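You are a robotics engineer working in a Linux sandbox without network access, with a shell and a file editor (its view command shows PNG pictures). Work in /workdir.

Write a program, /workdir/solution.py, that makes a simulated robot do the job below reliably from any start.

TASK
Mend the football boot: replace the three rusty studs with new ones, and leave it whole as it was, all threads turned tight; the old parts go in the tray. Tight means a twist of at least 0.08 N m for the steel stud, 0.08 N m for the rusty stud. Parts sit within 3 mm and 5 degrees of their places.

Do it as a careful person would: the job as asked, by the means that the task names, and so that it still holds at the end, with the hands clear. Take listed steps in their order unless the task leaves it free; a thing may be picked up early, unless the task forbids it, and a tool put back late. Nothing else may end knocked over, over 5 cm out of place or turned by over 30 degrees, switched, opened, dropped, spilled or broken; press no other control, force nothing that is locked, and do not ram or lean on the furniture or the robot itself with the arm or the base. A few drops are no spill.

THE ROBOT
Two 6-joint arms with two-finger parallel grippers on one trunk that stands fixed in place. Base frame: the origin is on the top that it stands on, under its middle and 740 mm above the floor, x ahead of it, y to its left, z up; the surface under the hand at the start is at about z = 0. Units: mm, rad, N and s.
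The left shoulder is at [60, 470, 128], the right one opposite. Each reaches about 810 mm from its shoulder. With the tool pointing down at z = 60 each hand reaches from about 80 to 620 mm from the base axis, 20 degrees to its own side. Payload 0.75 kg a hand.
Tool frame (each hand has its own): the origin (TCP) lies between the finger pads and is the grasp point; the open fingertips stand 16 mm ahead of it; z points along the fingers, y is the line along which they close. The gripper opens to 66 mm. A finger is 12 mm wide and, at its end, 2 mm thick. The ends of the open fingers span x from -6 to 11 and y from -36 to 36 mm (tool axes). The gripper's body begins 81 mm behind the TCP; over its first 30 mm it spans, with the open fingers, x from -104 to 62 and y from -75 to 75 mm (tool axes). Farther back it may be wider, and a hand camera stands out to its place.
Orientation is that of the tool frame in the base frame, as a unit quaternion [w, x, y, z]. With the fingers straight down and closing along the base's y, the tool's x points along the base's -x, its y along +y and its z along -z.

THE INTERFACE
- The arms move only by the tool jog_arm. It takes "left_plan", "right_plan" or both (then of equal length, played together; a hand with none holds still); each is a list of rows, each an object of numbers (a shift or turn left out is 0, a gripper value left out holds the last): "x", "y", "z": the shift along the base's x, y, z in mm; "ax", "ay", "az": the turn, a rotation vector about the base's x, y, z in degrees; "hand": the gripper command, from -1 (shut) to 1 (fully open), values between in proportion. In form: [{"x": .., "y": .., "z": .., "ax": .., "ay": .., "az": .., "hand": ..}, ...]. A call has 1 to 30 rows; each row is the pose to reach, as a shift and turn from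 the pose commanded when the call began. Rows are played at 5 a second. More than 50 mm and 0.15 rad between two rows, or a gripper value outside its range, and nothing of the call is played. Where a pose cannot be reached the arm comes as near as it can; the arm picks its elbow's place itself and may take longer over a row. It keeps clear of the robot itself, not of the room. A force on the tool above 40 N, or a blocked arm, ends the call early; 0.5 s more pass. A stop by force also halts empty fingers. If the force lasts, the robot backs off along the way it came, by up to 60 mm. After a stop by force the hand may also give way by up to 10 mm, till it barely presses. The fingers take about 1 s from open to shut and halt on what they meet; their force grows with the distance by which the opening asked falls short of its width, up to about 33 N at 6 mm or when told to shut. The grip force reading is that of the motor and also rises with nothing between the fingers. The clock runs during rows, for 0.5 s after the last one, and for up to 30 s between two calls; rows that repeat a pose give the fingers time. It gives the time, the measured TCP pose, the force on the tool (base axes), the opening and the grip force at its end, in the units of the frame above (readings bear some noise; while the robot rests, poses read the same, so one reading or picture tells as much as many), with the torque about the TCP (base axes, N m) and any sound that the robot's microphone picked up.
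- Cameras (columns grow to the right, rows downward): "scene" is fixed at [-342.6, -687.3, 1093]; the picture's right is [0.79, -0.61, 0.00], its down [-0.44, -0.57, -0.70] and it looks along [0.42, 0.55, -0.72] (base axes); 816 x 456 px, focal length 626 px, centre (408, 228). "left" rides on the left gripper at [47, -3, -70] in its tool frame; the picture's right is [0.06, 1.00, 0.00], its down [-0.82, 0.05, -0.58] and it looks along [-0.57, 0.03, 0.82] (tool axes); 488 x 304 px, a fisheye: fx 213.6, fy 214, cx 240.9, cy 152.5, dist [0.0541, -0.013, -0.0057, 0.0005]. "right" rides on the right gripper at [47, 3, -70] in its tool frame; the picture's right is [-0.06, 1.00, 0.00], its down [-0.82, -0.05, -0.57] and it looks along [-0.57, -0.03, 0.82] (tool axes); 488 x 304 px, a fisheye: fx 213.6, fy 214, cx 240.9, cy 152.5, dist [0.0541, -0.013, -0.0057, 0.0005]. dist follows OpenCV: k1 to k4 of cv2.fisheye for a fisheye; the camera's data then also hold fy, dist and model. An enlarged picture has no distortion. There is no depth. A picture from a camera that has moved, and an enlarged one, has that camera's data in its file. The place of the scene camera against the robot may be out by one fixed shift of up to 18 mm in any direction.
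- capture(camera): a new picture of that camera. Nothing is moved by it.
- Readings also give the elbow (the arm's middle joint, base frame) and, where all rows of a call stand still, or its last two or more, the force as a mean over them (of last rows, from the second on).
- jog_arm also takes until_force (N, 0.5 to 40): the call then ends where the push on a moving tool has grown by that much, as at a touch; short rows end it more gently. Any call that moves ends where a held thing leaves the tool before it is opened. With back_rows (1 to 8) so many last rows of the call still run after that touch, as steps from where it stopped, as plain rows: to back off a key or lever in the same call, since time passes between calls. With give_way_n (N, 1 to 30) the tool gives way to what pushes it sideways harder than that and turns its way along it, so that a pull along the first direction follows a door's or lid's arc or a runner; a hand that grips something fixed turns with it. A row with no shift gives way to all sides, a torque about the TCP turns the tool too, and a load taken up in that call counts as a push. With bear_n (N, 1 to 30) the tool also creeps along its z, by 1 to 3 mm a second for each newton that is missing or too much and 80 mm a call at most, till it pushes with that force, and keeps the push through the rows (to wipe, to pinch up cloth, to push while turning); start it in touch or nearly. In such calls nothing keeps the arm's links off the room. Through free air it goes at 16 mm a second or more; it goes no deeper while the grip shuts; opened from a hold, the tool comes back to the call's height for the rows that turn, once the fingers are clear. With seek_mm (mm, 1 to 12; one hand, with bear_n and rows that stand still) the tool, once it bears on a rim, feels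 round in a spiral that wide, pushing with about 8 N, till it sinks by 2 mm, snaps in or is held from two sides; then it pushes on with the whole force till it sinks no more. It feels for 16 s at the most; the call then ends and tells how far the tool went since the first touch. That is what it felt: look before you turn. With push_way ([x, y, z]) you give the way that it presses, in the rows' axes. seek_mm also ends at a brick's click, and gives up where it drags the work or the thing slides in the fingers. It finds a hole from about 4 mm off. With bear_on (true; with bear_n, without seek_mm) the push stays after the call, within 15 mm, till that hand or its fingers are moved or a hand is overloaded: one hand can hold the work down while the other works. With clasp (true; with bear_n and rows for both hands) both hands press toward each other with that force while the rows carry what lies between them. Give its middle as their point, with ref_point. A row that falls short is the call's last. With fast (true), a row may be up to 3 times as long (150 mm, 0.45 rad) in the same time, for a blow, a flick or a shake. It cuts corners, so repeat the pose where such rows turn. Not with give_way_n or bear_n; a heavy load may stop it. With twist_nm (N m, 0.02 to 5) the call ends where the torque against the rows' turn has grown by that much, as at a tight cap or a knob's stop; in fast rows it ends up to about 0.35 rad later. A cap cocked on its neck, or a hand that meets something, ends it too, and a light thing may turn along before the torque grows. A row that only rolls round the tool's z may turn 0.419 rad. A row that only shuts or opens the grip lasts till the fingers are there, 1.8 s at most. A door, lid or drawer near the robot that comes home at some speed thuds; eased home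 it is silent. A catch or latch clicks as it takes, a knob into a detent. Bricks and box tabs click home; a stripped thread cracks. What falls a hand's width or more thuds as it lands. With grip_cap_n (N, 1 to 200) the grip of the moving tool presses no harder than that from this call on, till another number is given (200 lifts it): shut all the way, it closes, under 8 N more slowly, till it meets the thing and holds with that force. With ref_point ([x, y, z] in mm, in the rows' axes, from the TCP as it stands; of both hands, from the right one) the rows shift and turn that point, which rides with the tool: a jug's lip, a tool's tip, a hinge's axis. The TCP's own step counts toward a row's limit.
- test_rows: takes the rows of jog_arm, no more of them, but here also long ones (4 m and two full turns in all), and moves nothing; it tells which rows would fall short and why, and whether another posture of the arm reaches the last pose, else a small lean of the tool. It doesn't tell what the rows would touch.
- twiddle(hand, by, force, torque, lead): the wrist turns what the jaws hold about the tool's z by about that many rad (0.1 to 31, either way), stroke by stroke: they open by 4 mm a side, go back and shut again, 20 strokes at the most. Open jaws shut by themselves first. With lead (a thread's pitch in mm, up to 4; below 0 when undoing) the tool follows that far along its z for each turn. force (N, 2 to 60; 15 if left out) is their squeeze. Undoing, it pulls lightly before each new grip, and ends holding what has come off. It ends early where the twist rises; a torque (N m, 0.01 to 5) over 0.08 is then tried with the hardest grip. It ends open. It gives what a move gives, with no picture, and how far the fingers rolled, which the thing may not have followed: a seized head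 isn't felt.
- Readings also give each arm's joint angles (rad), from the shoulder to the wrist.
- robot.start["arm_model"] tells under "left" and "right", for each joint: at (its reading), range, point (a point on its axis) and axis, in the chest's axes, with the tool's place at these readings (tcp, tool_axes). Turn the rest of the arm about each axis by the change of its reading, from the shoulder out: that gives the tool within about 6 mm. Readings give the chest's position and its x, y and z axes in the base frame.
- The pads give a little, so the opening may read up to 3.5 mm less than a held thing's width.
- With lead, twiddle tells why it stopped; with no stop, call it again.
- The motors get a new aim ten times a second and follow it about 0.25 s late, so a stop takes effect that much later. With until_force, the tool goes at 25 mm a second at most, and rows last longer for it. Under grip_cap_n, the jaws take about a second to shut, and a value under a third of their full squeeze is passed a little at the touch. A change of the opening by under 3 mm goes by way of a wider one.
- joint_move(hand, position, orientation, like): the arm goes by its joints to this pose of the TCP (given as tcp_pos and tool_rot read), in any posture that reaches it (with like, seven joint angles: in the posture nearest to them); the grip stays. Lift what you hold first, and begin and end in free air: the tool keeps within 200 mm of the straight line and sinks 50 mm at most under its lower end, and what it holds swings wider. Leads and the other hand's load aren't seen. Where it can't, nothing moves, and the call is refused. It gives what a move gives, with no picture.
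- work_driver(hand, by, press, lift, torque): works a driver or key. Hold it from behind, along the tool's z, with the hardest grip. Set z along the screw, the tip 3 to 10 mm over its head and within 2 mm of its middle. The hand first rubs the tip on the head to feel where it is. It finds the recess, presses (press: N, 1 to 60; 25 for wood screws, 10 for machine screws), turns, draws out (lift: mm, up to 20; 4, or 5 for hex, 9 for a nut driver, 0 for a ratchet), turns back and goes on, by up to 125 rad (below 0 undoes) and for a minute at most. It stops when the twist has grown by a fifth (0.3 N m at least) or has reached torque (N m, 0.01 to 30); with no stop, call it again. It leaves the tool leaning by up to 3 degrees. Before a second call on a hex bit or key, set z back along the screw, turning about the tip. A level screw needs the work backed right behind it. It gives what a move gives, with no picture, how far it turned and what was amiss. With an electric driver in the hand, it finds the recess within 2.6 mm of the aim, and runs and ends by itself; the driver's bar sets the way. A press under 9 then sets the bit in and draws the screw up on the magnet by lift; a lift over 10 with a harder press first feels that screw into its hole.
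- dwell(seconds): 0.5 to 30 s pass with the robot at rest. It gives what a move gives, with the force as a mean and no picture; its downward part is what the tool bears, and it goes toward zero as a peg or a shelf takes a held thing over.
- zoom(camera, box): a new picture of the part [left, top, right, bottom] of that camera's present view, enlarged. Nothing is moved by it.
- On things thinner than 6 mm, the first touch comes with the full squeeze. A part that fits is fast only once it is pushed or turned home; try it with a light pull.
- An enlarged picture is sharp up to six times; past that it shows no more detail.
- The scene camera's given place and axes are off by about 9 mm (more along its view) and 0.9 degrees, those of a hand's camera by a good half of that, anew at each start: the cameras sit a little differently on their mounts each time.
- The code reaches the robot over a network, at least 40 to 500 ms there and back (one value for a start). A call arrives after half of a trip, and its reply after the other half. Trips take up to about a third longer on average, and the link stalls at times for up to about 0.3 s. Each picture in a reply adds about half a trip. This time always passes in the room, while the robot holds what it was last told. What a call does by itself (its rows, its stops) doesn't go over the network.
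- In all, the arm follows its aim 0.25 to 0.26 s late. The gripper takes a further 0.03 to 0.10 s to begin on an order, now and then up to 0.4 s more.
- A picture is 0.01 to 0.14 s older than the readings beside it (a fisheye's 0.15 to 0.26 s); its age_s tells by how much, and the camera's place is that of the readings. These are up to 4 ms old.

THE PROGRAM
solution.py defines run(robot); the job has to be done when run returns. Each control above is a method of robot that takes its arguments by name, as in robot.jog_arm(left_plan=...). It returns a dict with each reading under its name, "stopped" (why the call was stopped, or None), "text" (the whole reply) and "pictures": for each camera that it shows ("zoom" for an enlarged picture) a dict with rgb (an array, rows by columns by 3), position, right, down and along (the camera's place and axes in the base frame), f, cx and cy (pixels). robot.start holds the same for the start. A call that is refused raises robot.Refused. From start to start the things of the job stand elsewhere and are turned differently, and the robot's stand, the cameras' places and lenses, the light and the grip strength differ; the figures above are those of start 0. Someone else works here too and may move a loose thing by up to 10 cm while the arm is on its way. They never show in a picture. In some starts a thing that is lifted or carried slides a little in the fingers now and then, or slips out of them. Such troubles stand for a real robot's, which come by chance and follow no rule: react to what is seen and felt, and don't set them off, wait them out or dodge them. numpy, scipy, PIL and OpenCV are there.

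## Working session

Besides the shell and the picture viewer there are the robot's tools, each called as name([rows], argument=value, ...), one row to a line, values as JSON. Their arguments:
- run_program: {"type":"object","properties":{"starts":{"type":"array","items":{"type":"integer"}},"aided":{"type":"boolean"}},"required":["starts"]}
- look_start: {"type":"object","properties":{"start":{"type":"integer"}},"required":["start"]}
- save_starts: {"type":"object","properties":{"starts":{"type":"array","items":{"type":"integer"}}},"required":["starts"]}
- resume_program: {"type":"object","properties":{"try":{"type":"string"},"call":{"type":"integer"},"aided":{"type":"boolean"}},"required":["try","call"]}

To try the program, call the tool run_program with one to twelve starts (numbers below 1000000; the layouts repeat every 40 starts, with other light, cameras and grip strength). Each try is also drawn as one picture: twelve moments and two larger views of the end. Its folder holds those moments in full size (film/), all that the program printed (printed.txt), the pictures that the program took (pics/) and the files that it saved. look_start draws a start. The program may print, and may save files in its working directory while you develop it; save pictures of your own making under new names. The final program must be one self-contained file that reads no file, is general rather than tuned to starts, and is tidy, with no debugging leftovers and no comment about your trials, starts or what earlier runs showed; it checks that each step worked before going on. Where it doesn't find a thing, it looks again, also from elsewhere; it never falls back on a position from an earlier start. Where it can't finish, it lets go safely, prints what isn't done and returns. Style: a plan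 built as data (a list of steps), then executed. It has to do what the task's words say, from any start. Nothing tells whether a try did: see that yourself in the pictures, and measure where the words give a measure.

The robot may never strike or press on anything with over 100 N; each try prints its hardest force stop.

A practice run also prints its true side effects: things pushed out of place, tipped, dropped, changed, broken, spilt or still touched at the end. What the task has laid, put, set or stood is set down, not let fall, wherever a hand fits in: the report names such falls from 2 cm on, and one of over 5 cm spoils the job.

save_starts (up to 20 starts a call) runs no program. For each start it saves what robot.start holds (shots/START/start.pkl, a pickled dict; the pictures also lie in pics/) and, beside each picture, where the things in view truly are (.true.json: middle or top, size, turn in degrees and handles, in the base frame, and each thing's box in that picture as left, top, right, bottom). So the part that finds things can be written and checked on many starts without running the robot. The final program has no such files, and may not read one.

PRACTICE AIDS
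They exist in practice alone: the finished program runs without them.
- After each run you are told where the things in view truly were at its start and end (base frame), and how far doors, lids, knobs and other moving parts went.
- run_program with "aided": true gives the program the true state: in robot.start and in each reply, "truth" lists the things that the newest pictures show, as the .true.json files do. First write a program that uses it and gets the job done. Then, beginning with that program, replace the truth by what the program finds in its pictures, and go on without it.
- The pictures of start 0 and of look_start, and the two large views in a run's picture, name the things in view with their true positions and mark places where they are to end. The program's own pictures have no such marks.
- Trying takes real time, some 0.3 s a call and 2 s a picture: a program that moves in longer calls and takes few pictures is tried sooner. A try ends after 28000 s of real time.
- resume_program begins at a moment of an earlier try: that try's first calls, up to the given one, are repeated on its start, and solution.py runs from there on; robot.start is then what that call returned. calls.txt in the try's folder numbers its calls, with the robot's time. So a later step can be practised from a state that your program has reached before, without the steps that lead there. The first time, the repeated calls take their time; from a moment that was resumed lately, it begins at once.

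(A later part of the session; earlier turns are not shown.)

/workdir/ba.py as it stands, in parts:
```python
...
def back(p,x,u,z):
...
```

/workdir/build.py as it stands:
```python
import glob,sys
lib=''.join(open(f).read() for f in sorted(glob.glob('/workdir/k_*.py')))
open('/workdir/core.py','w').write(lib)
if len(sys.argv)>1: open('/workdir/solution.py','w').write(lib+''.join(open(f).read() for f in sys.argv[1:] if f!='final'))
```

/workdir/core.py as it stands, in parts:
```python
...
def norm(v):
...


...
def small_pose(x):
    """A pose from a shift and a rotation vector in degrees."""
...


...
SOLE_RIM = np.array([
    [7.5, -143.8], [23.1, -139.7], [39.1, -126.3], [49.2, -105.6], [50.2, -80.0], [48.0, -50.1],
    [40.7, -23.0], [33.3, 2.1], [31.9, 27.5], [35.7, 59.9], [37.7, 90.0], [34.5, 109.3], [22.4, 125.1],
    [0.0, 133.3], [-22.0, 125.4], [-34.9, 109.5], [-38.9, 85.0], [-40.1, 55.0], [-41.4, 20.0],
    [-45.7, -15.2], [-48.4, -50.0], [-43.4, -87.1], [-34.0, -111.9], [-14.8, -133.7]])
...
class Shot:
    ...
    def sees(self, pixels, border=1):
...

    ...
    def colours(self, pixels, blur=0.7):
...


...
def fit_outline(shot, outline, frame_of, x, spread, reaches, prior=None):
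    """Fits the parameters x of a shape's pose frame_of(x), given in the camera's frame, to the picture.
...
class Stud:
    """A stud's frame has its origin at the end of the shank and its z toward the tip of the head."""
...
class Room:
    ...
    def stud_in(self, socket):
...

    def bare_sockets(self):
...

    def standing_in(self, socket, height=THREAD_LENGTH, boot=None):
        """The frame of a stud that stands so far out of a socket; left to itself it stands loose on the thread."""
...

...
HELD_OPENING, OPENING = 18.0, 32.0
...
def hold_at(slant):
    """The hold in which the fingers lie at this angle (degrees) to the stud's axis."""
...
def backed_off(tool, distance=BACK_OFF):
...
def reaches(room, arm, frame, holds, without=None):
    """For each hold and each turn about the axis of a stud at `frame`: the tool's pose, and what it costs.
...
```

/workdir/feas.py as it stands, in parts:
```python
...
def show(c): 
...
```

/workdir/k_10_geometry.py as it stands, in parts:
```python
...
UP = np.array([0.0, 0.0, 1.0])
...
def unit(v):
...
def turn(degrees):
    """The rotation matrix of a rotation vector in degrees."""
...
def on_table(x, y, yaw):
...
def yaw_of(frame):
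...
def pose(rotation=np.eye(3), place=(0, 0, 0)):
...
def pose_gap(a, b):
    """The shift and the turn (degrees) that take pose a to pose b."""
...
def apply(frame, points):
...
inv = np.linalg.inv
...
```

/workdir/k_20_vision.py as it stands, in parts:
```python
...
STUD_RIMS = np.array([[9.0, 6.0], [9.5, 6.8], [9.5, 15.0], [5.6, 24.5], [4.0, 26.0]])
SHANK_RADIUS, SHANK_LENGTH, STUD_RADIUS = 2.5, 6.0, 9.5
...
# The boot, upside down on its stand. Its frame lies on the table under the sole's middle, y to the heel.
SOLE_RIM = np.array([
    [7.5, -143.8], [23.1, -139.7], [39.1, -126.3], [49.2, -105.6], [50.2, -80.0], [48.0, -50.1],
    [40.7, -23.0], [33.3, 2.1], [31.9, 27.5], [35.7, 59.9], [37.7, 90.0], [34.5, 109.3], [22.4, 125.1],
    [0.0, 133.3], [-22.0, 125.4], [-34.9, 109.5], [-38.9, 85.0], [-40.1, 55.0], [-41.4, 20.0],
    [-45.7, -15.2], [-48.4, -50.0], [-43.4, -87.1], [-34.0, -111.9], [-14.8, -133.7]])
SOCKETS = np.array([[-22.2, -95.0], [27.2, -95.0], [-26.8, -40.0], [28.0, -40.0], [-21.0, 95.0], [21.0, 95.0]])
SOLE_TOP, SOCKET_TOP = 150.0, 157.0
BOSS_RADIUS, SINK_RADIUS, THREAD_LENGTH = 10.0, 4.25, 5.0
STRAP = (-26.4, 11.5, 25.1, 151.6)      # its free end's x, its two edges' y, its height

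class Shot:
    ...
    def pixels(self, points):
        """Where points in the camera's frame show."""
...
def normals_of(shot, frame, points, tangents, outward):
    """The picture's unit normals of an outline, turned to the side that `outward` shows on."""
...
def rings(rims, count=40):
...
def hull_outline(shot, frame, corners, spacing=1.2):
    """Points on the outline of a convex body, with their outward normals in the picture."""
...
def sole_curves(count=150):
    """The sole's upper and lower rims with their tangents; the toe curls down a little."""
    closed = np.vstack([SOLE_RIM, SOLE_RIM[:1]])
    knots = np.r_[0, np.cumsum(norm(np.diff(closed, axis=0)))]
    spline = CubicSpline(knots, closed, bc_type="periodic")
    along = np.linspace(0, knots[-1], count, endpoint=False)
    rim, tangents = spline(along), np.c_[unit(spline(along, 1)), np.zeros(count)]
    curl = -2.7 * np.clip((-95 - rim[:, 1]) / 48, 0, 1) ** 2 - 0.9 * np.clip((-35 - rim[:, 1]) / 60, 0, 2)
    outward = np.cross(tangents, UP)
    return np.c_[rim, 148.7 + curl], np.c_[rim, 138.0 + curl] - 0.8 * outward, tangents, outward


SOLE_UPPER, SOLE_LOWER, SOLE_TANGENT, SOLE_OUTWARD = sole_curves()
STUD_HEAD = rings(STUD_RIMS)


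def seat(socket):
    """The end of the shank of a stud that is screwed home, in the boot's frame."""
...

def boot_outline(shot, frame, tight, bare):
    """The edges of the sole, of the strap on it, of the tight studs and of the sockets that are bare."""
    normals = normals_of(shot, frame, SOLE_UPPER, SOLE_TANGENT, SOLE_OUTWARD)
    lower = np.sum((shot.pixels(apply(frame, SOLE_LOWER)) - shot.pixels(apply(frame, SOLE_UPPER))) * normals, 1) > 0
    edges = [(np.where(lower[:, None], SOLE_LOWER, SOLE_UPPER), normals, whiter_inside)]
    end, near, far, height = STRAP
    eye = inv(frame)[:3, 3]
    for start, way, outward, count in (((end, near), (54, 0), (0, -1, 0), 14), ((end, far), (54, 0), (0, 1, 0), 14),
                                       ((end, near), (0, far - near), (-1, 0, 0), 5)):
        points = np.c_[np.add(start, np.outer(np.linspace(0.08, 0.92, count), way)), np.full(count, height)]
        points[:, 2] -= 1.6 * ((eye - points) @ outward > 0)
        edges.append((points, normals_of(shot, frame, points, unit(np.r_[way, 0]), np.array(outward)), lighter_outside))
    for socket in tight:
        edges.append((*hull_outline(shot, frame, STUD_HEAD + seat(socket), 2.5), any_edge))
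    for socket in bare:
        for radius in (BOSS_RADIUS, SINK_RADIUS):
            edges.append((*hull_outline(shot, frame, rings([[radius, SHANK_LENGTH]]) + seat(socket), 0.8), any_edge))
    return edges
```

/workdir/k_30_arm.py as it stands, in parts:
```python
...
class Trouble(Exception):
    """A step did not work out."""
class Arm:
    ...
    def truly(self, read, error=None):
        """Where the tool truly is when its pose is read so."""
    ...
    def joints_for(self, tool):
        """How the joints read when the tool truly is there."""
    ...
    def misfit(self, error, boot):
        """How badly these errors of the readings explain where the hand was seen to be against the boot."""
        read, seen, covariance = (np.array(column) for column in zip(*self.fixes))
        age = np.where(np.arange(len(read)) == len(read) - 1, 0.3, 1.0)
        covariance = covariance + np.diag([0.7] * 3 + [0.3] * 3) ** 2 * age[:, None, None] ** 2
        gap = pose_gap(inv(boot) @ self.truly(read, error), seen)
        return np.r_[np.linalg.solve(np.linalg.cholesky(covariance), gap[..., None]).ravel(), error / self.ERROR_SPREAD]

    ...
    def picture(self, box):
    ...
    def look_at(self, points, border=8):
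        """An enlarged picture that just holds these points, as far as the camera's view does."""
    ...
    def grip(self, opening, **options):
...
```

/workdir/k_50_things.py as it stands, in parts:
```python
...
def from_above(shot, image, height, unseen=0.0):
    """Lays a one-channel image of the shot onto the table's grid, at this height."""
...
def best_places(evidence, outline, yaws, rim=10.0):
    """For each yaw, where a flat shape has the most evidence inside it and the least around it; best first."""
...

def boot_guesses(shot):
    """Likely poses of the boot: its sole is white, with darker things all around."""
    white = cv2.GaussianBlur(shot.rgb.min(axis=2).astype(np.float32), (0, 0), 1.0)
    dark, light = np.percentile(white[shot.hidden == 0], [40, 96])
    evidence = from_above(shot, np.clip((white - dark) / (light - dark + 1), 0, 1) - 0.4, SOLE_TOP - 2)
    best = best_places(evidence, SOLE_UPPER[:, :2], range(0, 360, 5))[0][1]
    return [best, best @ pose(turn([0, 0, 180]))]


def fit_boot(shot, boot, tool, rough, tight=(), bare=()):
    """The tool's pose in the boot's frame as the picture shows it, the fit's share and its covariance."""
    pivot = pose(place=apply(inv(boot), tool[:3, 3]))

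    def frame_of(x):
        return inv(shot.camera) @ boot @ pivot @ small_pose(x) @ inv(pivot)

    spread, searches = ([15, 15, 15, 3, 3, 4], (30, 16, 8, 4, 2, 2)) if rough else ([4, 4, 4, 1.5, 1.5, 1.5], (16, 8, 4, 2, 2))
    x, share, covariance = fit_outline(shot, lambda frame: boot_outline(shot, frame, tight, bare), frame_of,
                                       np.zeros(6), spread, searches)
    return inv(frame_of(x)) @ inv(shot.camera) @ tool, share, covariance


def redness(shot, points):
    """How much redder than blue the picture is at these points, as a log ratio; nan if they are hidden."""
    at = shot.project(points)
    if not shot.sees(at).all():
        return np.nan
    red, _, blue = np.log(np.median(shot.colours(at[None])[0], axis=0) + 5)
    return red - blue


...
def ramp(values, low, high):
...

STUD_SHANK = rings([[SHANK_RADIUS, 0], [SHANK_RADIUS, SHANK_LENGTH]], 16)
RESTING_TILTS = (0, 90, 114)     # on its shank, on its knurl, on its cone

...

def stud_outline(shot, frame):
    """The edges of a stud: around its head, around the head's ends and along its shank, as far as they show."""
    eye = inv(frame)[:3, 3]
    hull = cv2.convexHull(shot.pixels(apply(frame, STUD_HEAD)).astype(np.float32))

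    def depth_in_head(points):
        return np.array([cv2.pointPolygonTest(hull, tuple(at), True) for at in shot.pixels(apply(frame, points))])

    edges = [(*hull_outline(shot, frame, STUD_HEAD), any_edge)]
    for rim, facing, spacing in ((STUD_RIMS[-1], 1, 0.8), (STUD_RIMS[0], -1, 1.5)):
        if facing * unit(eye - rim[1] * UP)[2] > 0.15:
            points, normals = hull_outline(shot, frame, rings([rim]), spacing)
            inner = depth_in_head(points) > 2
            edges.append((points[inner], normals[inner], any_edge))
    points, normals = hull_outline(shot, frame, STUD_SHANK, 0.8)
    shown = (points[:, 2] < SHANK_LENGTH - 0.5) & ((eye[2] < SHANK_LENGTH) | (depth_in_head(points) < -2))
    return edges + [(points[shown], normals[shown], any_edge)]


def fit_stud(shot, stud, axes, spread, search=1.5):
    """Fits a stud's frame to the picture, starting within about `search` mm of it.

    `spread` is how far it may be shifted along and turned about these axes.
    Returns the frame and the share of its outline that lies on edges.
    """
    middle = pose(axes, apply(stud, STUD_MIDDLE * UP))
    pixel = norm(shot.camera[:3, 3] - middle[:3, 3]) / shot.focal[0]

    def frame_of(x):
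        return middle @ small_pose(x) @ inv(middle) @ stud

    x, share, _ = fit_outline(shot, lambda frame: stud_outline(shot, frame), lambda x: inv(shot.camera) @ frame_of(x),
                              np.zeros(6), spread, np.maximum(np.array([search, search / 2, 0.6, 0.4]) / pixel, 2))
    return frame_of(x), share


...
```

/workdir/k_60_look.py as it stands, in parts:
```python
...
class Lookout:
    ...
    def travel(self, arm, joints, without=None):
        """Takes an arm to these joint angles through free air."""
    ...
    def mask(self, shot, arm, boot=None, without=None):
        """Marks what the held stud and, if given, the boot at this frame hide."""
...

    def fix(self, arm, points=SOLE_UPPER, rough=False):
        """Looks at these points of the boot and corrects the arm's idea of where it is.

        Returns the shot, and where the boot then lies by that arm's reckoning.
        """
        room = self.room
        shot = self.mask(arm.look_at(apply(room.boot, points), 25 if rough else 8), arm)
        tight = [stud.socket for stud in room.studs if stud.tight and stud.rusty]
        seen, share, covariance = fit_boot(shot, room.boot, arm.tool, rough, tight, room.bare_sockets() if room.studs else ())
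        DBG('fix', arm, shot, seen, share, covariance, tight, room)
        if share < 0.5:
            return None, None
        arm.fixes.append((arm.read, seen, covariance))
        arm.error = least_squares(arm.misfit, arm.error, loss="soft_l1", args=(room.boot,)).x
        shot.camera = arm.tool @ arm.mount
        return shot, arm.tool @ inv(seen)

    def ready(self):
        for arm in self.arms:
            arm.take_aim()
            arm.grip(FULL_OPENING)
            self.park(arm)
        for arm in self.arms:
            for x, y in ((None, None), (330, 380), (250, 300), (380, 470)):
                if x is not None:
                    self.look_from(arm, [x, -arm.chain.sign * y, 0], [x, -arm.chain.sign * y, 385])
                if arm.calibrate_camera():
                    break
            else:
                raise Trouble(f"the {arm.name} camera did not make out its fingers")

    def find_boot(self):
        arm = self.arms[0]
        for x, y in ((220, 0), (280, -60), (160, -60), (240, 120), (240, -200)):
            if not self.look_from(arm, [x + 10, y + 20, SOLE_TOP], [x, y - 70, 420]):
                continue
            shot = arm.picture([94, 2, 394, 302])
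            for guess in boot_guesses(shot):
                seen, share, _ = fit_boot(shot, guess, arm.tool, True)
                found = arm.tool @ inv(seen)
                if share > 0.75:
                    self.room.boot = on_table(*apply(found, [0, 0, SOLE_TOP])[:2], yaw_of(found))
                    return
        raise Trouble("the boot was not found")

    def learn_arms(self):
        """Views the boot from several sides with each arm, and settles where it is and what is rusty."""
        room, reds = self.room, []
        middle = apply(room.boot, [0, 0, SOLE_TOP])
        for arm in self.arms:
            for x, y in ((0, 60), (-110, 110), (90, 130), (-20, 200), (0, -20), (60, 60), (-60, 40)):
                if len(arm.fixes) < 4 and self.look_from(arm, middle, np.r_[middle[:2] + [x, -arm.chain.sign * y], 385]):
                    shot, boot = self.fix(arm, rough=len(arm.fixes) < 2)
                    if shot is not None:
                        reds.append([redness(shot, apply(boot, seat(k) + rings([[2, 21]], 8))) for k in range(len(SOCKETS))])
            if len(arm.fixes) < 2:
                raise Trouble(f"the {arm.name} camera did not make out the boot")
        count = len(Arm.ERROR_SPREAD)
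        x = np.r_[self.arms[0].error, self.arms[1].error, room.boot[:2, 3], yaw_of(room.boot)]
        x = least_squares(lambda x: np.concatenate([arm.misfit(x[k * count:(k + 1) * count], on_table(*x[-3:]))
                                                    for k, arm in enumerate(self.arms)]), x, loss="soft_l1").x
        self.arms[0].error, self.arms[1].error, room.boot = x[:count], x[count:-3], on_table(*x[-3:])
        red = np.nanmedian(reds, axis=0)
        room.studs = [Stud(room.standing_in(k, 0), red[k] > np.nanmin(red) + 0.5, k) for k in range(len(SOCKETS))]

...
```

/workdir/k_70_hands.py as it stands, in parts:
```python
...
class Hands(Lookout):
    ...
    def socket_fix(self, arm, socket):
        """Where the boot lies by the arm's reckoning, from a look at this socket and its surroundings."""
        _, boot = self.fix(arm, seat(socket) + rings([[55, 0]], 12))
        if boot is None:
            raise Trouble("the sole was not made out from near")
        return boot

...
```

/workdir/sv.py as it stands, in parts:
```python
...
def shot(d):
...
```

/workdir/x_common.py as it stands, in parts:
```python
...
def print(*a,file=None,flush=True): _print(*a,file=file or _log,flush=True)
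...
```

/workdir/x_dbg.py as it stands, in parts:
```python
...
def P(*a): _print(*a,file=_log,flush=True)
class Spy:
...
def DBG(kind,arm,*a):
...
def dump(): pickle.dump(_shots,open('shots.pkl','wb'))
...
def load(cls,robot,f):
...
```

View /workdir/v/a.png

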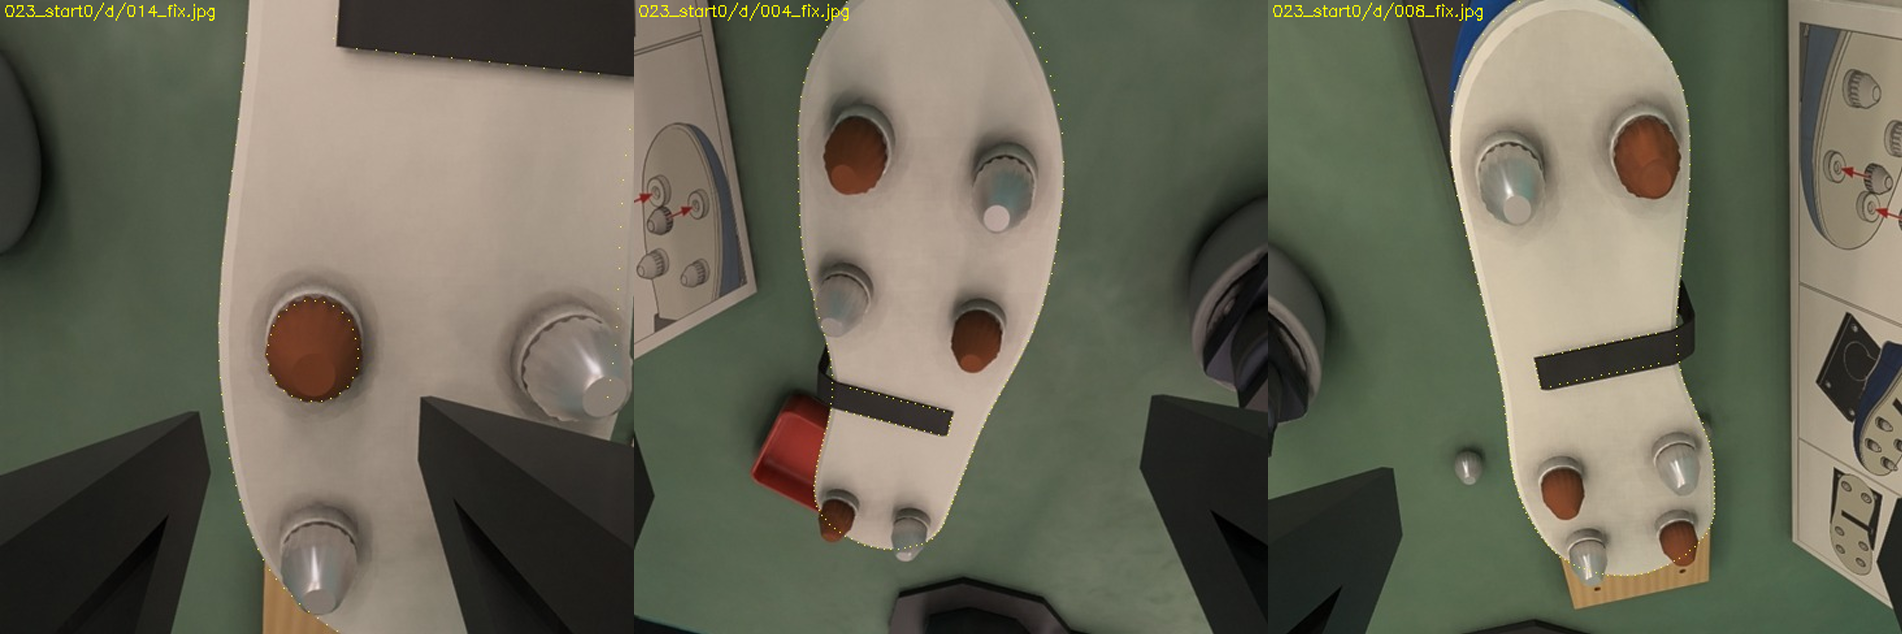

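```bash
cd /workdir && python3 - <<'E'
s=open('k_20_vision.py').read()
i=s.index('def boot_outline')
s=s[:i]+'''def depth_inside(shot, frame, body, points):
    """By how many pixels these points lie inside the outline of a convex body."""
    hull = cv2.convexHull(shot.pixels(apply(frame, body)).astype(np.float32))
    return np.array([cv2.pointPolygonTest(hull, tuple(at), True) for at in shot.pixels(apply(frame, points))])


def stud_outline(shot, frame, spacing=1.0, with_shank=True):
    """The edges of a stud: around its head, around the head's ends and along its shank, as far as they show."""
    eye = inv(frame)[:3, 3]
    edges = [(*hull_outline(shot, frame, STUD_HEAD, 1.2 * spacing), any_edge)]
    for rim, facing, step in ((STUD_RIMS[-1], 1, 0.8), (STUD_RIMS[0], -1, 1.5)):
        if facing * unit(eye - rim[1] * UP)[2] > 0.15:
            points, normals = hull_outline(shot, frame, rings([rim]), step * spacing)
            inner = depth_inside(shot, frame, STUD_HEAD, points) > 2
            edges.append((points[inner], normals[inner], any_edge))
    if with_shank:
        points, normals = hull_outline(shot, frame, STUD_SHANK, 0.8 * spacing)
        clear = (eye[2] < SHANK_LENGTH) | (depth_inside(shot, frame, STUD_HEAD, points) < -2)
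        shown = clear & (points[:, 2] < SHANK_LENGTH - 0.5)
        edges.append((points[shown], normals[shown], any_edge))
    return edges


def boot_outline(shot, frame, tight, bare):
    """The edges of the sole, of the strap on it, of the sockets that are bare and of the studs that are tight."""
    normals = normals_of(shot, frame, SOLE_UPPER, SOLE_TANGENT, SOLE_OUTWARD)
    lower = np.sum((shot.pixels(apply(frame, SOLE_LOWER)) - shot.pixels(apply(frame, SOLE_UPPER))) * normals, 1) > 0
    edges = [(np.where(lower[:, None], SOLE_LOWER, SOLE_UPPER), normals, whiter_inside)]
    end, near, far, height = STRAP
    eye = inv(frame)[:3, 3]
    for start, way, outward, count in (((end, near), (54, 0), (0, -1, 0), 14), ((end, far), (54, 0), (0, 1, 0), 14),
                                       ((end, near), (0, far - near), (-1, 0, 0), 5)):
        points = np.c_[np.add(start, np.outer(np.linspace(0.08, 0.92, count), way)), np.full(count, height)]
        points[:, 2] -= 1.6 * ((eye - points) @ outward > 0)
        edges.append((points, normals_of(shot, frame, points, unit(np.r_[way, 0]), np.array(outward)), lighter_outside))
    for socket in bare:
        for radius in (BOSS_RADIUS, SINK_RADIUS):
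            edges.append((*hull_outline(shot, frame, rings([[radius, SHANK_LENGTH]]) + seat(socket), 0.8), any_edge))
    for socket in set(range(len(SOCKETS))) - set(bare):
        clear = [depth_inside(shot, frame, STUD_HEAD + seat(socket), edge[0]) < -4 for edge in edges]
        edges = [(points[keep], normals[keep], measure) for (points, normals, measure), keep in zip(edges, clear)]
    for socket in tight:
        edges += [(points + seat(socket), normals, measure) for points, normals, measure
                  in stud_outline(shot, frame @ pose(place=seat(socket)), 2.0, False)]
    return edges
'''
s=s.replace("STUD_HEAD = rings(STUD_RIMS)\n","STUD_HEAD = rings(STUD_RIMS)\nSTUD_SHANK = rings([[SHANK_RADIUS, 0], [SHANK_RADIUS, SHANK_LENGTH]], 16)\n")
open('k_20_vision.py','w').write(s)
s=open('k_50_things.py').read()
i=s.index('def stud_outline');j=s.index('def fit_stud')
s=s[:i]+s[j:]
s=s.replace("STUD_SHANK = rings([[SHANK_RADIUS, 0], [SHANK_RADIUS, SHANK_LENGTH]], 16)\n","")
s=s.replace("def fit_boot(shot, boot, tool, rough, tight=(), bare=()):","def fit_boot(shot, boot, tool, rough, tight, bare):")
open('k_50_things.py','w').write(s)
s=open('k_60_look.py').read()
s=s.replace('''        tight = [stud.socket for stud in room.studs if stud.tight and stud.rusty]
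        seen, share, covariance = fit_boot(shot, room.boot, arm.tool, rough, tight, room.bare_sockets() if room.studs else ())''','''        tight = [stud.socket for stud in room.studs if stud.tight]
        seen, share, covariance = fit_boot(shot, room.boot, arm.tool, rough, tight, room.bare_sockets())''')
s=s.replace("fit_boot(shot, guess, arm.tool, True)","fit_boot(shot, guess, arm.tool, True, (), ())")
s=s.replace('''        room, reds = self.room, []
''','''        room, reds = self.room, []
        room.studs = [Stud(room.standing_in(k, 0), False, k) for k in range(len(SOCKETS))]
''')
open('k_60_look.py','w').write(s)
s=open('k_70_hands.py').read()
s=s.replace("rings([[55, 0]], 12)","rings([[85, 0]], 12)")
open('k_70_hands.py','w').write(s)
E
cat > x_4.py <<'E'
def run(robot):
    robot=Spy(robot)
    try:
        b=Hands(robot);b.ready();b.find_boot();b.learn_arms();room=b.room
        room.surveyed=True;room.leaflet=on_table(room.boot[0,3]+130,-200,0)
        for arm in b.arms:
            arm.grip(OPENING)
            for k in (1,2,5):
                for slant in (0,40,-40):
                    tools,cost=reaches(room,arm,room.standing_in(k),hold_at(slant)[None],room.stud_in(k))
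                    ok=np.flatnonzero(cost[0]<3)
                    for i in (ok[[len(ok)//6,len(ok)//2,5*len(ok)//6]] if slant==0 else ok[[len(ok)//2]]) if len(ok) else []:
                        try: b.travel(arm,arm.joints_for(backed_off(tools[0,i])));b.socket_fix(arm,k)
                        except Trouble as e: P(e)
    except Exception: P(traceback.format_exc())
    dump()
E
python3 build.py x_dbg.py x_4.py
```

```text
(no output)
```

run_program(starts=[2,12,22])

```text
start 2: the program ran to its end; ended at 248 s after 110 calls; force stops 0; side effects: none; picture: runs/024_start2/film.png
truly, at the start (base frame, mm): steel stud middle [219.0, 110.0, 164.0], turned -90.0 degrees; steel stud middle [183.0, -385.0, 13.0], turned 41.0 degrees; steel stud middle [122.0, -163.0, 13.0], turned -22.0 degrees; steel stud middle [268.0, -25.0, 164.0], turned -90.0 degrees; steel stud middle [218.0, -80.0, 164.0], turned -90.0 degrees; steel stud middle [132.0, -79.0, 13.0], turned 132.0 degrees; rusty stud middle [261.0, 110.0, 164.0], turned -90.0 degrees; rusty stud middle [213.0, -25.0, 164.0], turned -90.0 degrees; rusty stud middle [267.0, -80.0, 164.0], turned -90.0 degrees; scrap tray top [246.0, 287.0, 4.0], turned -97.0 degrees; tray middle [246.0, 287.0, 14.0], turned -97.0 degrees; leaflet middle [462.0, -327.0, 133.0], turned -106.0 degrees
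truly, at the end (base frame, mm): steel stud middle [219.0, 110.0, 164.0], turned -90.0 degrees; steel stud middle [183.0, -385.0, 13.0], turned 41.0 degrees; steel stud middle [122.0, -163.0, 13.0], turned -22.0 degrees; steel stud middle [268.0, -25.0, 164.0], turned -90.0 degrees; steel stud middle [218.0, -80.0, 164.0], turned -90.0 degrees; steel stud middle [132.0, -79.0, 13.0], turned 132.0 degrees; rusty stud middle [261.0, 110.0, 164.0], turned -90.0 degrees; rusty stud middle [213.0, -25.0, 164.0], turned -90.0 degrees; rusty stud middle [267.0, -80.0, 164.0], turned -90.0 degrees; scrap tray top [246.0, 287.0, 4.0], turned -97.0 degrees; tray middle [246.0, 287.0, 14.0], turned -97.0 degrees; leaflet middle [462.0, -327.0, 133.0], turned -106.0 degrees

start 12: the program ran to its end; ended at 213 s after 94 calls; force stops 0; side effects: none; picture: runs/024_start12/film.png
truly, at the start (base frame, mm): steel stud middle [269.0, 110.0, 164.0], turned -90.0 degrees; steel stud middle [283.0, -143.0, 13.0], turned 55.0 degrees; steel stud middle [297.0, -397.0, 13.0], turned 68.0 degrees; steel stud middle [318.0, -25.0, 164.0], turned -90.0 degrees; steel stud middle [268.0, -80.0, 164.0], turned -90.0 degrees; steel stud middle [195.0, -71.0, 13.0], turned -117.0 degrees; rusty stud middle [311.0, 110.0, 164.0], turned -90.0 degrees; rusty stud middle [263.0, -25.0, 164.0], turned -90.0 degrees; rusty stud middle [317.0, -80.0, 164.0], turned -90.0 degrees; scrap tray top [210.0, 257.0, 4.0], turned -89.0 degrees; tray middle [210.0, 257.0, 14.0], turned -89.0 degrees; leaflet middle [614.0, -153.0, 133.0], turned -87.0 degrees
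truly, at the end (base frame, mm): steel stud middle [269.0, 110.0, 164.0], turned -90.0 degrees; steel stud middle [283.0, -143.0, 13.0], turned 55.0 degrees; steel stud middle [297.0, -397.0, 13.0], turned 68.0 degrees; steel stud middle [318.0, -25.0, 164.0], turned -90.0 degrees; steel stud middle [268.0, -80.0, 164.0], turned -90.0 degrees; steel stud middle [195.0, -71.0, 13.0], turned -117.0 degrees; rusty stud middle [311.0, 110.0, 164.0], turned -90.0 degrees; rusty stud middle [263.0, -25.0, 164.0], turned -90.0 degrees; rusty stud middle [317.0, -80.0, 164.0], turned -90.0 degrees; scrap tray top [210.0, 257.0, 4.0], turned -89.0 degrees; tray middle [210.0, 257.0, 14.0], turned -89.0 degrees; leaflet middle [614.0, -153.0, 133.0], turned -87.0 degrees

start 22: the program ran to its end; ended at 234 s after 99 calls; force stops 0; side effects: none; picture: runs/024_start22/film.png
truly, at the start (base frame, mm): steel stud middle [219.0, 160.0, 164.0], turned -90.0 degrees; steel stud middle [172.0, 97.0, 10.0], turned 176.0 degrees; steel stud middle [125.0, 53.0, 13.0], turned -131.0 degrees; steel stud middle [268.0, 25.0, 164.0], turned -90.0 degrees; steel stud middle [218.0, -30.0, 164.0], turned -90.0 degrees; steel stud middle [304.0, -39.0, 13.0], turned 47.0 degrees; rusty stud middle [261.0, 160.0, 164.0], turned -90.0 degrees; rusty stud middle [213.0, 25.0, 164.0], turned -90.0 degrees; rusty stud middle [267.0, -30.0, 164.0], turned -90.0 degrees; scrap tray top [146.0, 273.0, 4.0], turned -113.0 degrees; tray middle [146.0, 273.0, 14.0], turned -113.0 degrees; leaflet middle [506.0, -251.0, 133.0], turned -83.0 degrees
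truly, at the end (base frame, mm): steel stud middle [219.0, 160.0, 164.0], turned -90.0 degrees; steel stud middle [172.0, 97.0, 10.0], turned 176.0 degrees; steel stud middle [125.0, 53.0, 13.0], turned -131.0 degrees; steel stud middle [268.0, 25.0, 164.0], turned -90.0 degrees; steel stud middle [218.0, -30.0, 164.0], turned -90.0 degrees; steel stud middle [304.0, -39.0, 13.0], turned 47.0 degrees; rusty stud middle [261.0, 160.0, 164.0], turned -90.0 degrees; rusty stud middle [213.0, 25.0, 164.0], turned -90.0 degrees; rusty stud middle [267.0, -30.0, 164.0], turned -90.0 degrees; scrap tray top [146.0, 273.0, 4.0], turned -113.0 degrees; tray middle [146.0, 273.0, 14.0], turned -113.0 degrees; leaflet middle [506.0, -251.0, 133.0], turned -83.0 degrees
```

```bash
cd /workdir && cut -c1-130 runs/024_start2/log.txt | head -40
```

```text
13 t20 r fix #1 0.91 [ 8.1 -0.4 -2.5  0.1  2.5  0.5] [1.09, 0.67, 0.5, 0.21, 0.36, 0.07]
16 t28 r fix #2 0.87 [ 1.6  0.3  0.8 -0.9  0.9 -0.1] [1.1, 0.66, 0.74, 0.21, 0.36, 0.11]
18 t33 r fix #3 0.86 [ 0.3  1.9  2.2 -0.3 -0.1  0.2] [0.72, 0.41, 0.43, 0.13, 0.24, 0.07]
20 t35 r fix #4 0.88 [ 0.6 -0.6 -0.6  0.3  0.2 -0. ] [0.76, 0.31, 0.55, 0.13, 0.23, 0.06]
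24 t47 l fix #5 0.14 [10.3 11.3 15.8  0.3  1.9  1.6] [3.01, 2.21, 1.78, 0.73, 1.03, 0.16]
27 t54 l fix #6 0.16 [ 3.5 10.7 -2.3 -1.2  0.  -0.7] [2.81, 2.47, 3.24, 0.89, 0.96, 0.37]
29 t59 l fix #7 0.18 [ -7.    4.7 -19.3   1.1   1.7   1.5] [2.06, 1.21, 1.27, 0.43, 0.66, 0.21]
31 t61 l fix #8 0.24 [-15.1   2.    3.9   3.3  -4.7   4.6] [2.03, 0.81, 1.93, 0.38, 0.62, 0.16]
34 t68 l fix #9 0.58 [ 8.3  2.  -4.5  1.4 -4.5 -0.7] [1.76, 1.3, 0.52, 0.43, 0.64, 0.15]
37 t77 l fix #10 0.88 [ 2.1 -0.6  2.7  0.   0.5  0.9] [1.09, 0.87, 0.44, 0.27, 0.39, 0.1]
39 t82 l fix #11 0.88 [ 0.4  0.5 -1.5  0.6  0.2 -0.2] [0.86, 0.68, 0.3, 0.21, 0.31, 0.07]
43 t91 r fix #12 0.93 [ 0.5 -1.7  0.2  0.3 -0.4 -0.3] [0.34, 0.36, 0.31, 0.3, 0.28, 0.16]
45 t96 r fix #13 0.91 [ 0.6 -0.1 -0.5 -0.1 -0.2  0.1] [0.36, 0.46, 0.35, 0.41, 0.3, 0.18]
48 t104 r fix #14 0.88 [-0.3  0.1 -0.3 -0.1 -0.2  0.2] [0.31, 0.34, 0.25, 0.32, 0.27, 0.14]
51 t111 r fix #15 0.85 [ 1.5 -0.7  1.6  0.1 -0.3 -0.3] [0.43, 0.43, 0.42, 0.18, 0.32, 0.17]
54 t117 r fix #16 0.82 [ 1.4  0.3 -0.3  0.   0.3 -0.1] [0.31, 0.2, 0.37, 0.18, 0.27, 0.12]
57 t124 r fix #17 0.85 [-0.9 -1.3 -0.5  0.1 -0.6 -0. ] [0.3, 0.23, 0.28, 0.17, 0.27, 0.1]
59 t129 r fix #18 0.80 [-0.3 -0.1 -0.6  0.  -0.2  0. ] [0.31, 0.24, 0.22, 0.21, 0.27, 0.1]
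62 t137 r fix #19 0.88 [-0.1  0.  -0.1 -0.  -0.2 -0. ] [0.36, 0.31, 0.3, 0.21, 0.34, 0.13]
65 t144 r fix #20 0.89 [ 0.5 -0.   0.5  0.2  0.2 -0.3] [0.15, 0.12, 0.13, 0.12, 0.16, 0.09]
68 t150 r fix #21 0.87 [ 0.7 -0.6 -0.9  0.2  0.1 -0. ] [0.27, 0.2, 0.47, 0.17, 0.27, 0.09]
71 t156 r fix #22 0.96 [-0.8  0.4  0.  -0.3 -0.2 -0.1] [0.43, 0.25, 0.32, 0.32, 0.38, 0.26]
74 t162 r fix #23 0.88 [-0.   0.8  0.1 -0.1  0.1  0. ] [0.38, 0.38, 0.52, 0.37, 0.4, 0.21]
79 t174 l fix #24 0.88 [ 3.8 -0.6 -1.4  0.6  0.1  0.3] [0.18, 0.16, 0.14, 0.17, 0.19, 0.14]
82 t180 l fix #25 0.85 [-0.7 -2.   1.5 -0.1 -0.2  0.3] [0.4, 0.33, 0.34, 0.34, 0.42, 0.17]
86 t191 l fix #26 0.81 [ 0.1 -0.1 -1.   0.2 -0.4 -0.1] [0.32, 0.24, 0.29, 0.18, 0.29, 0.1]
89 t199 l fix #27 0.82 [-0.9  0.1 -0.1  0.5 -0.5  0.4] [0.27, 0.21, 0.21, 0.16, 0.23, 0.09]
91 t203 l fix #28 0.82 [-0.2 -0.4 -0.2  0.2 -0.  -0.3] [0.4, 0.34, 0.31, 0.22, 0.35, 0.13]
93 t206 l fix #29 0.82 [-0.3 -0.8 -0.5  0.3  0.3 -0.2] [0.37, 0.19, 0.25, 0.22, 0.31, 0.17]
96 t212 l fix #30 0.83 [ 0.1  0.2  0.1 -0.1 -0.2 -0.1] [0.26, 0.24, 0.41, 0.17, 0.22, 0.13]
100 t223 l fix #31 0.85 [ 0.  -0.1 -0.5  0.  -0.   0.2] [0.45, 0.41, 0.35, 0.34, 0.41, 0.2]
103 t231 l fix #32 0.83 [-0.2 -0.3 -0.5  0.5  0.4  0.4] [0.46, 0.46, 0.45, 0.4, 0.4, 0.24]
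105 t236 l fix #33 0.86 [ 0.2 -0.  -0.4 -0.3  0.2 -0. ] [0.42, 0.44, 0.36, 0.41, 0.36, 0.13]
107 t240 l fix #34 0.84 [-0.3 -1.7  1.2  0.6 -0.2  0.4] [0.47, 0.51, 0.52, 0.26, 0.37, 0.25]
110 t247 l fix #35 0.79 [ 0.3 -0.7  0.2  0.6 -0.3 -0.2] [0.32, 0.23, 0.46, 0.25, 0.37, 0.13]
```

```bash
cd /workdir && cat > ba4.py <<'E'
from sv import *
import core
S=[]
for f in glob.glob('runs/024*/shots.pkl'):
    for n,kind,d,e in pickle.load(open(f,'rb')):
        sh=shot(d);F=inv(e['seen']@e['mount'])
        x,share,_=fit_outline(sh,lambda f:boot_outline(sh,f,range(6),()),lambda x:F@small_pose(x),np.zeros(6),[3]*3+[1]*3,(2,))
        if share>.75: S.append([sh,F@small_pose(x)])
print(len(S))
RIM0=SOLE_RIM.copy();SO0=SOCKETS.copy();ST0=np.array(STRAP);RM0=STUD_RIMS.copy()
closed=np.vstack([RIM0,RIM0[:1]]);knots=np.r_[0,np.cumsum(norm(np.diff(closed,axis=0)))];T=unit(CubicSpline(knots,closed,bc_type='periodic')(knots[:-1],1));N=np.c_[T[:,1],-T[:,0]]
al=np.linspace(0,knots[-1],150,endpoint=False)
def model(m):
    r=RIM0+N*m[:24,None];c=np.vstack([r,r[:1]]);rim=CubicSpline(knots,c,bc_type='periodic')(al)
    curl=(-2.7+m[24])*np.clip((-95-rim[:,1])/48,0,1)**2+(-.9+m[25])*np.clip((-35-rim[:,1])/60,0,2)
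    return np.c_[rim,148.7+m[26]+curl],np.c_[rim,138+m[27]+curl]-(.8+m[28])*SOLE_OUTWARD,SO0+m[29:41].reshape(6,2),ST0+m[41:45],r
NM=47;m=np.zeros(NM)
def pts(m,rec):
    up,lo,so,st,_=model(m);kind,idx,p=rec
    out=p.copy();out[kind==0]=up[idx[kind==0]];out[kind==1]=lo[idx[kind==1]]
    k=kind==2;out[k,2]+=m[44];out[k&(idx==0),1]+=m[42];out[k&(idx==1),1]+=m[43];out[k&(idx==2),0]+=m[41]
    k=kind==3;c=SO0[idx[k]];rad=unit(p[k,:2]-c);top=p[k,2]>176.5;out[k,:2]+=so[idx[k]]-c+rad*np.where(top,m[45],m[46])[:,None]
    return out
for it in range(3):
    data=[]
    for sh,F in S:
        K,I,Pp,Nn,Me=[],[],[],[],[]
        for p,n,meas in boot_outline(sh,F,range(6),()):
            if not len(p): continue
            if meas is whiter_inside:
                du=norm(p[:,None]-SOLE_UPPER);dl=norm(p[:,None]-SOLE_LOWER);low=dl.min(1)<du.min(1);k=low.astype(int);i=np.where(low,dl.argmin(1),du.argmin(1))
            elif meas is lighter_outside: k=np.full(len(p),2);i=np.full(len(p),2 if abs(p[0,0]-STRAP[0])<.01 else int(p[0,1]>20))
            else: k=np.full(len(p),3);i=norm(p[:,None,:2]-SO0).argmin(1)
            q=pts(m,(k,i,p));at=sh.pixels(apply(F,q));off=np.arange(-12,13)*.5 if it==0 else np.arange(-7,8)*.5
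            st=meas(sh.colours(at[:,None]+n[:,None]*off[:,None]));j=np.clip(st.argmax(1),1,st.shape[1]-2);r=np.arange(len(p));a,b,c=st[r,j-1],st[r,j],st[r,j+1]
            ok=sh.sees(at,8)&sh.sees(at+6*n)&sh.sees(at-6*n)&(b>.7)&(b>=a)&(b>=c);e=off[2:-2][j]+.25*(a-c)/np.minimum(a-2*b+c,-1e-6)
            K.append(k[ok]);I.append(i[ok]);Pp.append(p[ok]);Nn.append(n[ok]);Me.append((at+n*e[:,None])[ok])
        data.append(((np.concatenate(K),np.concatenate(I),np.concatenate(Pp)),np.concatenate(Nn),np.concatenate(Me)))
    for inner in range(3):
        H=np.diag(1/np.r_[np.full(24,3),3,3,3,3,2,np.full(12,.15),2,2,2,2,.3,.3]**2);g=-H@m;back=[];allr=[]
        for (sh,F),(rec,n,me) in zip(S,data):
            f=lambda F,m:np.sum((sh.pixels(apply(F,pts(m,rec)))-me)*n,1)
            r=f(F,m);allr.append(r);w=1/(1+(r/.5)**2)/1.5**2;P0=pts(m,rec)
            A=np.array([(np.sum((sh.pixels(apply(F@small_pose(.01*e),P0))-me)*n,1)-r)/.01 for e in np.eye(6)]).T
            if inner==0: sh.B=np.array([(f(F,m+.01*e)-r)/.01 for e in np.eye(NM)]).T
            B=sh.B;AA=inv(A.T@(A*w[:,None])+np.eye(6)*.01);AB=A.T@(B*w[:,None]);ar=A.T@(w*r)
            H+=B.T@(B*w[:,None])-AB.T@AA@AB;g+=-B.T@(w*r)+AB.T@AA@ar;back.append((AA,AB,ar))
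        dm=np.linalg.solve(H,g);m+=dm
        for s,(AA,AB,ar) in zip(S,back): s[1]=s[1]@small_pose(-AA@(ar+AB@dm))
        print(it,np.median(np.abs(np.concatenate(allr))).round(3),end='; ')
print();print(m[:24]);print(m[24:29],m[45:]);up,lo,so,st,r=model(m);print(r.round(1).tolist());print(so.round(2).tolist(),st)
E
python3 ba4.py
```

```text
85
0 0.376; 0 0.317; 0 0.296; 1 0.283; 1 0.28; 1 0.278; 2 0.282; 2 0.282; 2 0.282; 
[-0.   -0.18 -0.34 -0.24 -0.24 -0.14 -0.06  0.08  0.2   0.23  0.33  0.24  0.35  0.34  0.25 -0.12  0.02 -0.01  0.01  0.07  0.11 -0.04 -0.14 -0.03]
[-0.49  0.41 -0.09  1.55 -0.1 ] [ 0.03 -0.04]
[[7.5, -143.8], [23.0, -139.5], [38.8, -126.1], [49.0, -105.5], [50.0, -80.0], [47.9, -50.1], [40.6, -23.0], [33.4, 2.1], [32.1, 27.5], [35.9, 59.9], [38.0, 90.0], [34.7, 109.4], [22.6, 125.4], [-0.0, 133.6], [-22.1, 125.6], [-34.8, 109.5], [-38.9, 85.0], [-40.1, 55.0], [-41.4, 20.0], [-45.8, -15.2], [-48.5, -50.0], [-43.4, -87.1], [-33.9, -111.8], [-14.8, -133.7]]
[[-22.04, -94.98], [27.1, -95.0], [-26.85, -40.02], [28.1, -39.95], [-21.08, 95.0], [21.07, 94.96]] [-26.01   9.15  24.7  151.95]
```

```bash
cd /workdir && python3 - <<'E'
s=open('k_20_vision.py').read()
i=s.index('SOLE_RIM = ');j=s.index('SOLE_TOP, ')
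s=s[:i]+'''SOLE_RIM = np.array([
    [7.5, -143.8], [23.0, -139.5], [38.8, -126.1], [49.0, -105.5], [50.0, -80.0], [47.9, -50.1],
    [40.6, -23.0], [33.4, 2.1], [32.1, 27.5], [35.9, 59.9], [38.0, 90.0], [34.7, 109.4], [22.6, 125.4],
    [0.0, 133.6], [-22.1, 125.6], [-34.8, 109.5], [-38.9, 85.0], [-40.1, 55.0], [-41.4, 20.0],
    [-45.8, -15.2], [-48.5, -50.0], [-43.4, -87.1], [-33.9, -111.8], [-14.8, -133.7]])
SOCKETS = np.array([[-22.0, -95.0], [27.1, -95.0], [-26.9, -40.0], [28.1, -40.0], [-21.1, 95.0], [21.1, 95.0]])
'''+s[j:]
s=s.replace("(-26.4, 11.5, 25.1, 151.6)","(-26.0, 9.2, 24.7, 151.9)").replace("-2.7 * np.clip","-3.2 * np.clip").replace("- 0.9 * np.clip","- 0.5 * np.clip").replace("148.7 + curl","148.6 + curl").replace("138.0 + curl] - 0.8","139.5 + curl] - 0.7")
open('k_20_vision.py','w').write(s)
s=open('k_50_things.py').read()
i=s.index('def boot_guesses');j=s.index('def redness')
s=s[:i]+'''def fit_boot(shot, boot, tight, bare, spread=(3, 3, 3, 1, 1, 1), search=6.0):
    """Where the picture shows the boot to be, starting within about `search` mm of the frame `boot`.

    Returns its frame, the share of its outline that lies on edges, and the covariance of the camera's pose against it.
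    """
    eye = shot.camera[:3, 3]
    pivot, pixel = pose(place=eye), (eye[2] - SOLE_TOP + 30) / shot.focal[0]

    def frame_of(x):
        return pivot @ small_pose(x) @ inv(pivot) @ boot

    x, share, covariance = fit_outline(shot, lambda frame: boot_outline(shot, frame, tight, bare),
                                       lambda x: inv(shot.camera) @ frame_of(x), np.zeros(6), spread,
                                       np.maximum(search / pixel / np.array([1, 2, 4, 8, 16]), 2))
    return frame_of(x), share, covariance


def search_boot(shot):
    """Like fit_boot, wherever the boot is: its sole is white, with darker things all around."""
    white = cv2.GaussianBlur(shot.rgb.min(axis=2).astype(np.float32), (0, 0), 1.0)
    dark, light = np.percentile(white[shot.hidden == 0], [40, 96])
    evidence = from_above(shot, ramp(white, dark, light + 1) - 0.4, SOLE_TOP - 2)
    best = best_places(evidence, SOLE_UPPER[:, :2], range(0, 360, 5))[0][1]
    fits = [fit_boot(shot, best @ pose(turn([0, 0, yaw])), (), (), (15, 15, 15, 3, 3, 4), 18) for yaw in (0, 180)]
    return fit_boot(shot, max(fits, key=lambda fit: fit[1])[0], range(len(SOCKETS)), (), (12, 12, 12, 3, 3, 3))


'''+s[j:]
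open('k_50_things.py','w').write(s)
s=open('k_60_look.py').read()
i=s.index('    def fix(');j=s.index('    def ready')
s=s[:i]+'''    def fix(self, arm, points=SOLE_UPPER):
        """Looks at these points of the boot and corrects the arm's idea of where it is.

        Returns the shot, and where the boot then lies by that arm's reckoning.
        """
        room = self.room
        tight = [stud.socket for stud in room.studs if stud.tight]
        if room.surveyed:
            shot = self.mask(arm.look_at(apply(room.boot, points)), arm)
            found, share, covariance = fit_boot(shot, room.boot, tight, room.bare_sockets())
            if share < 0.7:
                found, share, covariance = fit_boot(shot, room.boot, tight, room.bare_sockets(), (6, 6, 6, 2, 2, 2), 14)
        else:
            shot = arm.look_at(apply(room.boot, points), 25)
            found, share, covariance = search_boot(shot)
        eye = inv(found) @ shot.camera
        DBG('fix', arm, shot, eye @ inv(arm.mount), share, covariance, tight, room)
        if share < 0.65:
            return None, None
        arm.fixes.append((arm.read, eye, covariance))
        arm.error = least_squares(arm.misfit, arm.error, loss="soft_l1", args=(room.boot,)).x
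        shot.camera = arm.tool @ arm.mount
        return shot, shot.camera @ inv(eye)

'''+s[j:]
i=s.index("            shot = arm.picture([94");j=s.index('        raise Trouble("the boot was not found")')
s=s[:i]+'''            found, share, _ = search_boot(arm.picture([94, 2, 394, 302]))
            if share > 0.7:
                self.room.boot = on_table(*apply(found, SOLE_TOP * UP)[:2], yaw_of(found))
                return
'''+s[j:]
s=s.replace("self.fix(arm, rough=len(arm.fixes) < 2)","self.fix(arm)")
open('k_60_look.py','w').write(s)
s=open('k_30_arm.py').read()
s=s.replace('''where the hand was seen to be against the boot."""''','''where the camera was seen to be against the boot."""''')
s=s.replace("gap = pose_gap(inv(boot) @ self.truly(read, error), seen)","gap = pose_gap(self.truly(read, error) @ self.mount, boot @ seen)")
open('k_30_arm.py','w').write(s)
E
python3 build.py x_dbg.py x_3.py
```

```text
(no output)
```

run_program(starts=[2], aided=true)

```text
start 2: the program ran to its end; ended at 228 s after 143 calls; force stops 0; side effects: rusty stud is still touched; picture: runs/025_start2/film.png
truly, at the start (base frame, mm): steel stud middle [219.0, 110.0, 164.0], turned -90.0 degrees; steel stud middle [183.0, -385.0, 13.0], turned 41.0 degrees; steel stud middle [122.0, -163.0, 13.0], turned -22.0 degrees; steel stud middle [268.0, -25.0, 164.0], turned -90.0 degrees; steel stud middle [218.0, -80.0, 164.0], turned -90.0 degrees; steel stud middle [132.0, -79.0, 13.0], turned 132.0 degrees; rusty stud middle [261.0, 110.0, 164.0], turned -90.0 degrees; rusty stud middle [213.0, -25.0, 164.0], turned -90.0 degrees; rusty stud middle [267.0, -80.0, 164.0], turned -90.0 degrees; scrap tray top [246.0, 287.0, 4.0], turned -97.0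 degrees; tray middle [246.0, 287.0, 14.0], turned -97.0 degrees; leaflet middle [462.0, -327.0, 133.0], turned -106.0 degrees
truly, at the end (base frame, mm): steel stud middle [219.0, 110.0, 164.0], turned -90.0 degrees; steel stud middle [183.0, -385.0, 13.0], turned 41.0 degrees; steel stud middle [122.0, -163.0, 13.0], turned -22.0 degrees; steel stud middle [268.0, -25.0, 164.0], turned -90.0 degrees; steel stud middle [218.0, -80.0, 164.0], turned -90.0 degrees; steel stud middle [132.0, -79.0, 13.0], turned 132.0 degrees; rusty stud middle [261.0, 110.0, 164.0], turned -90.0 degrees; rusty stud middle [212.0, -26.0, 181.0], turned 142.0 degrees; rusty stud middle [267.0, -80.0, 164.0], turned -90.0 degrees; scrap tray top [246.0, 287.0, 4.0], turned -97.0 degrees; leaflet middle [462.0, -327.0, 133.0], turned -106.0 degrees; tray middle [246.0, 287.0, 14.0], turned -97.0 degrees
```

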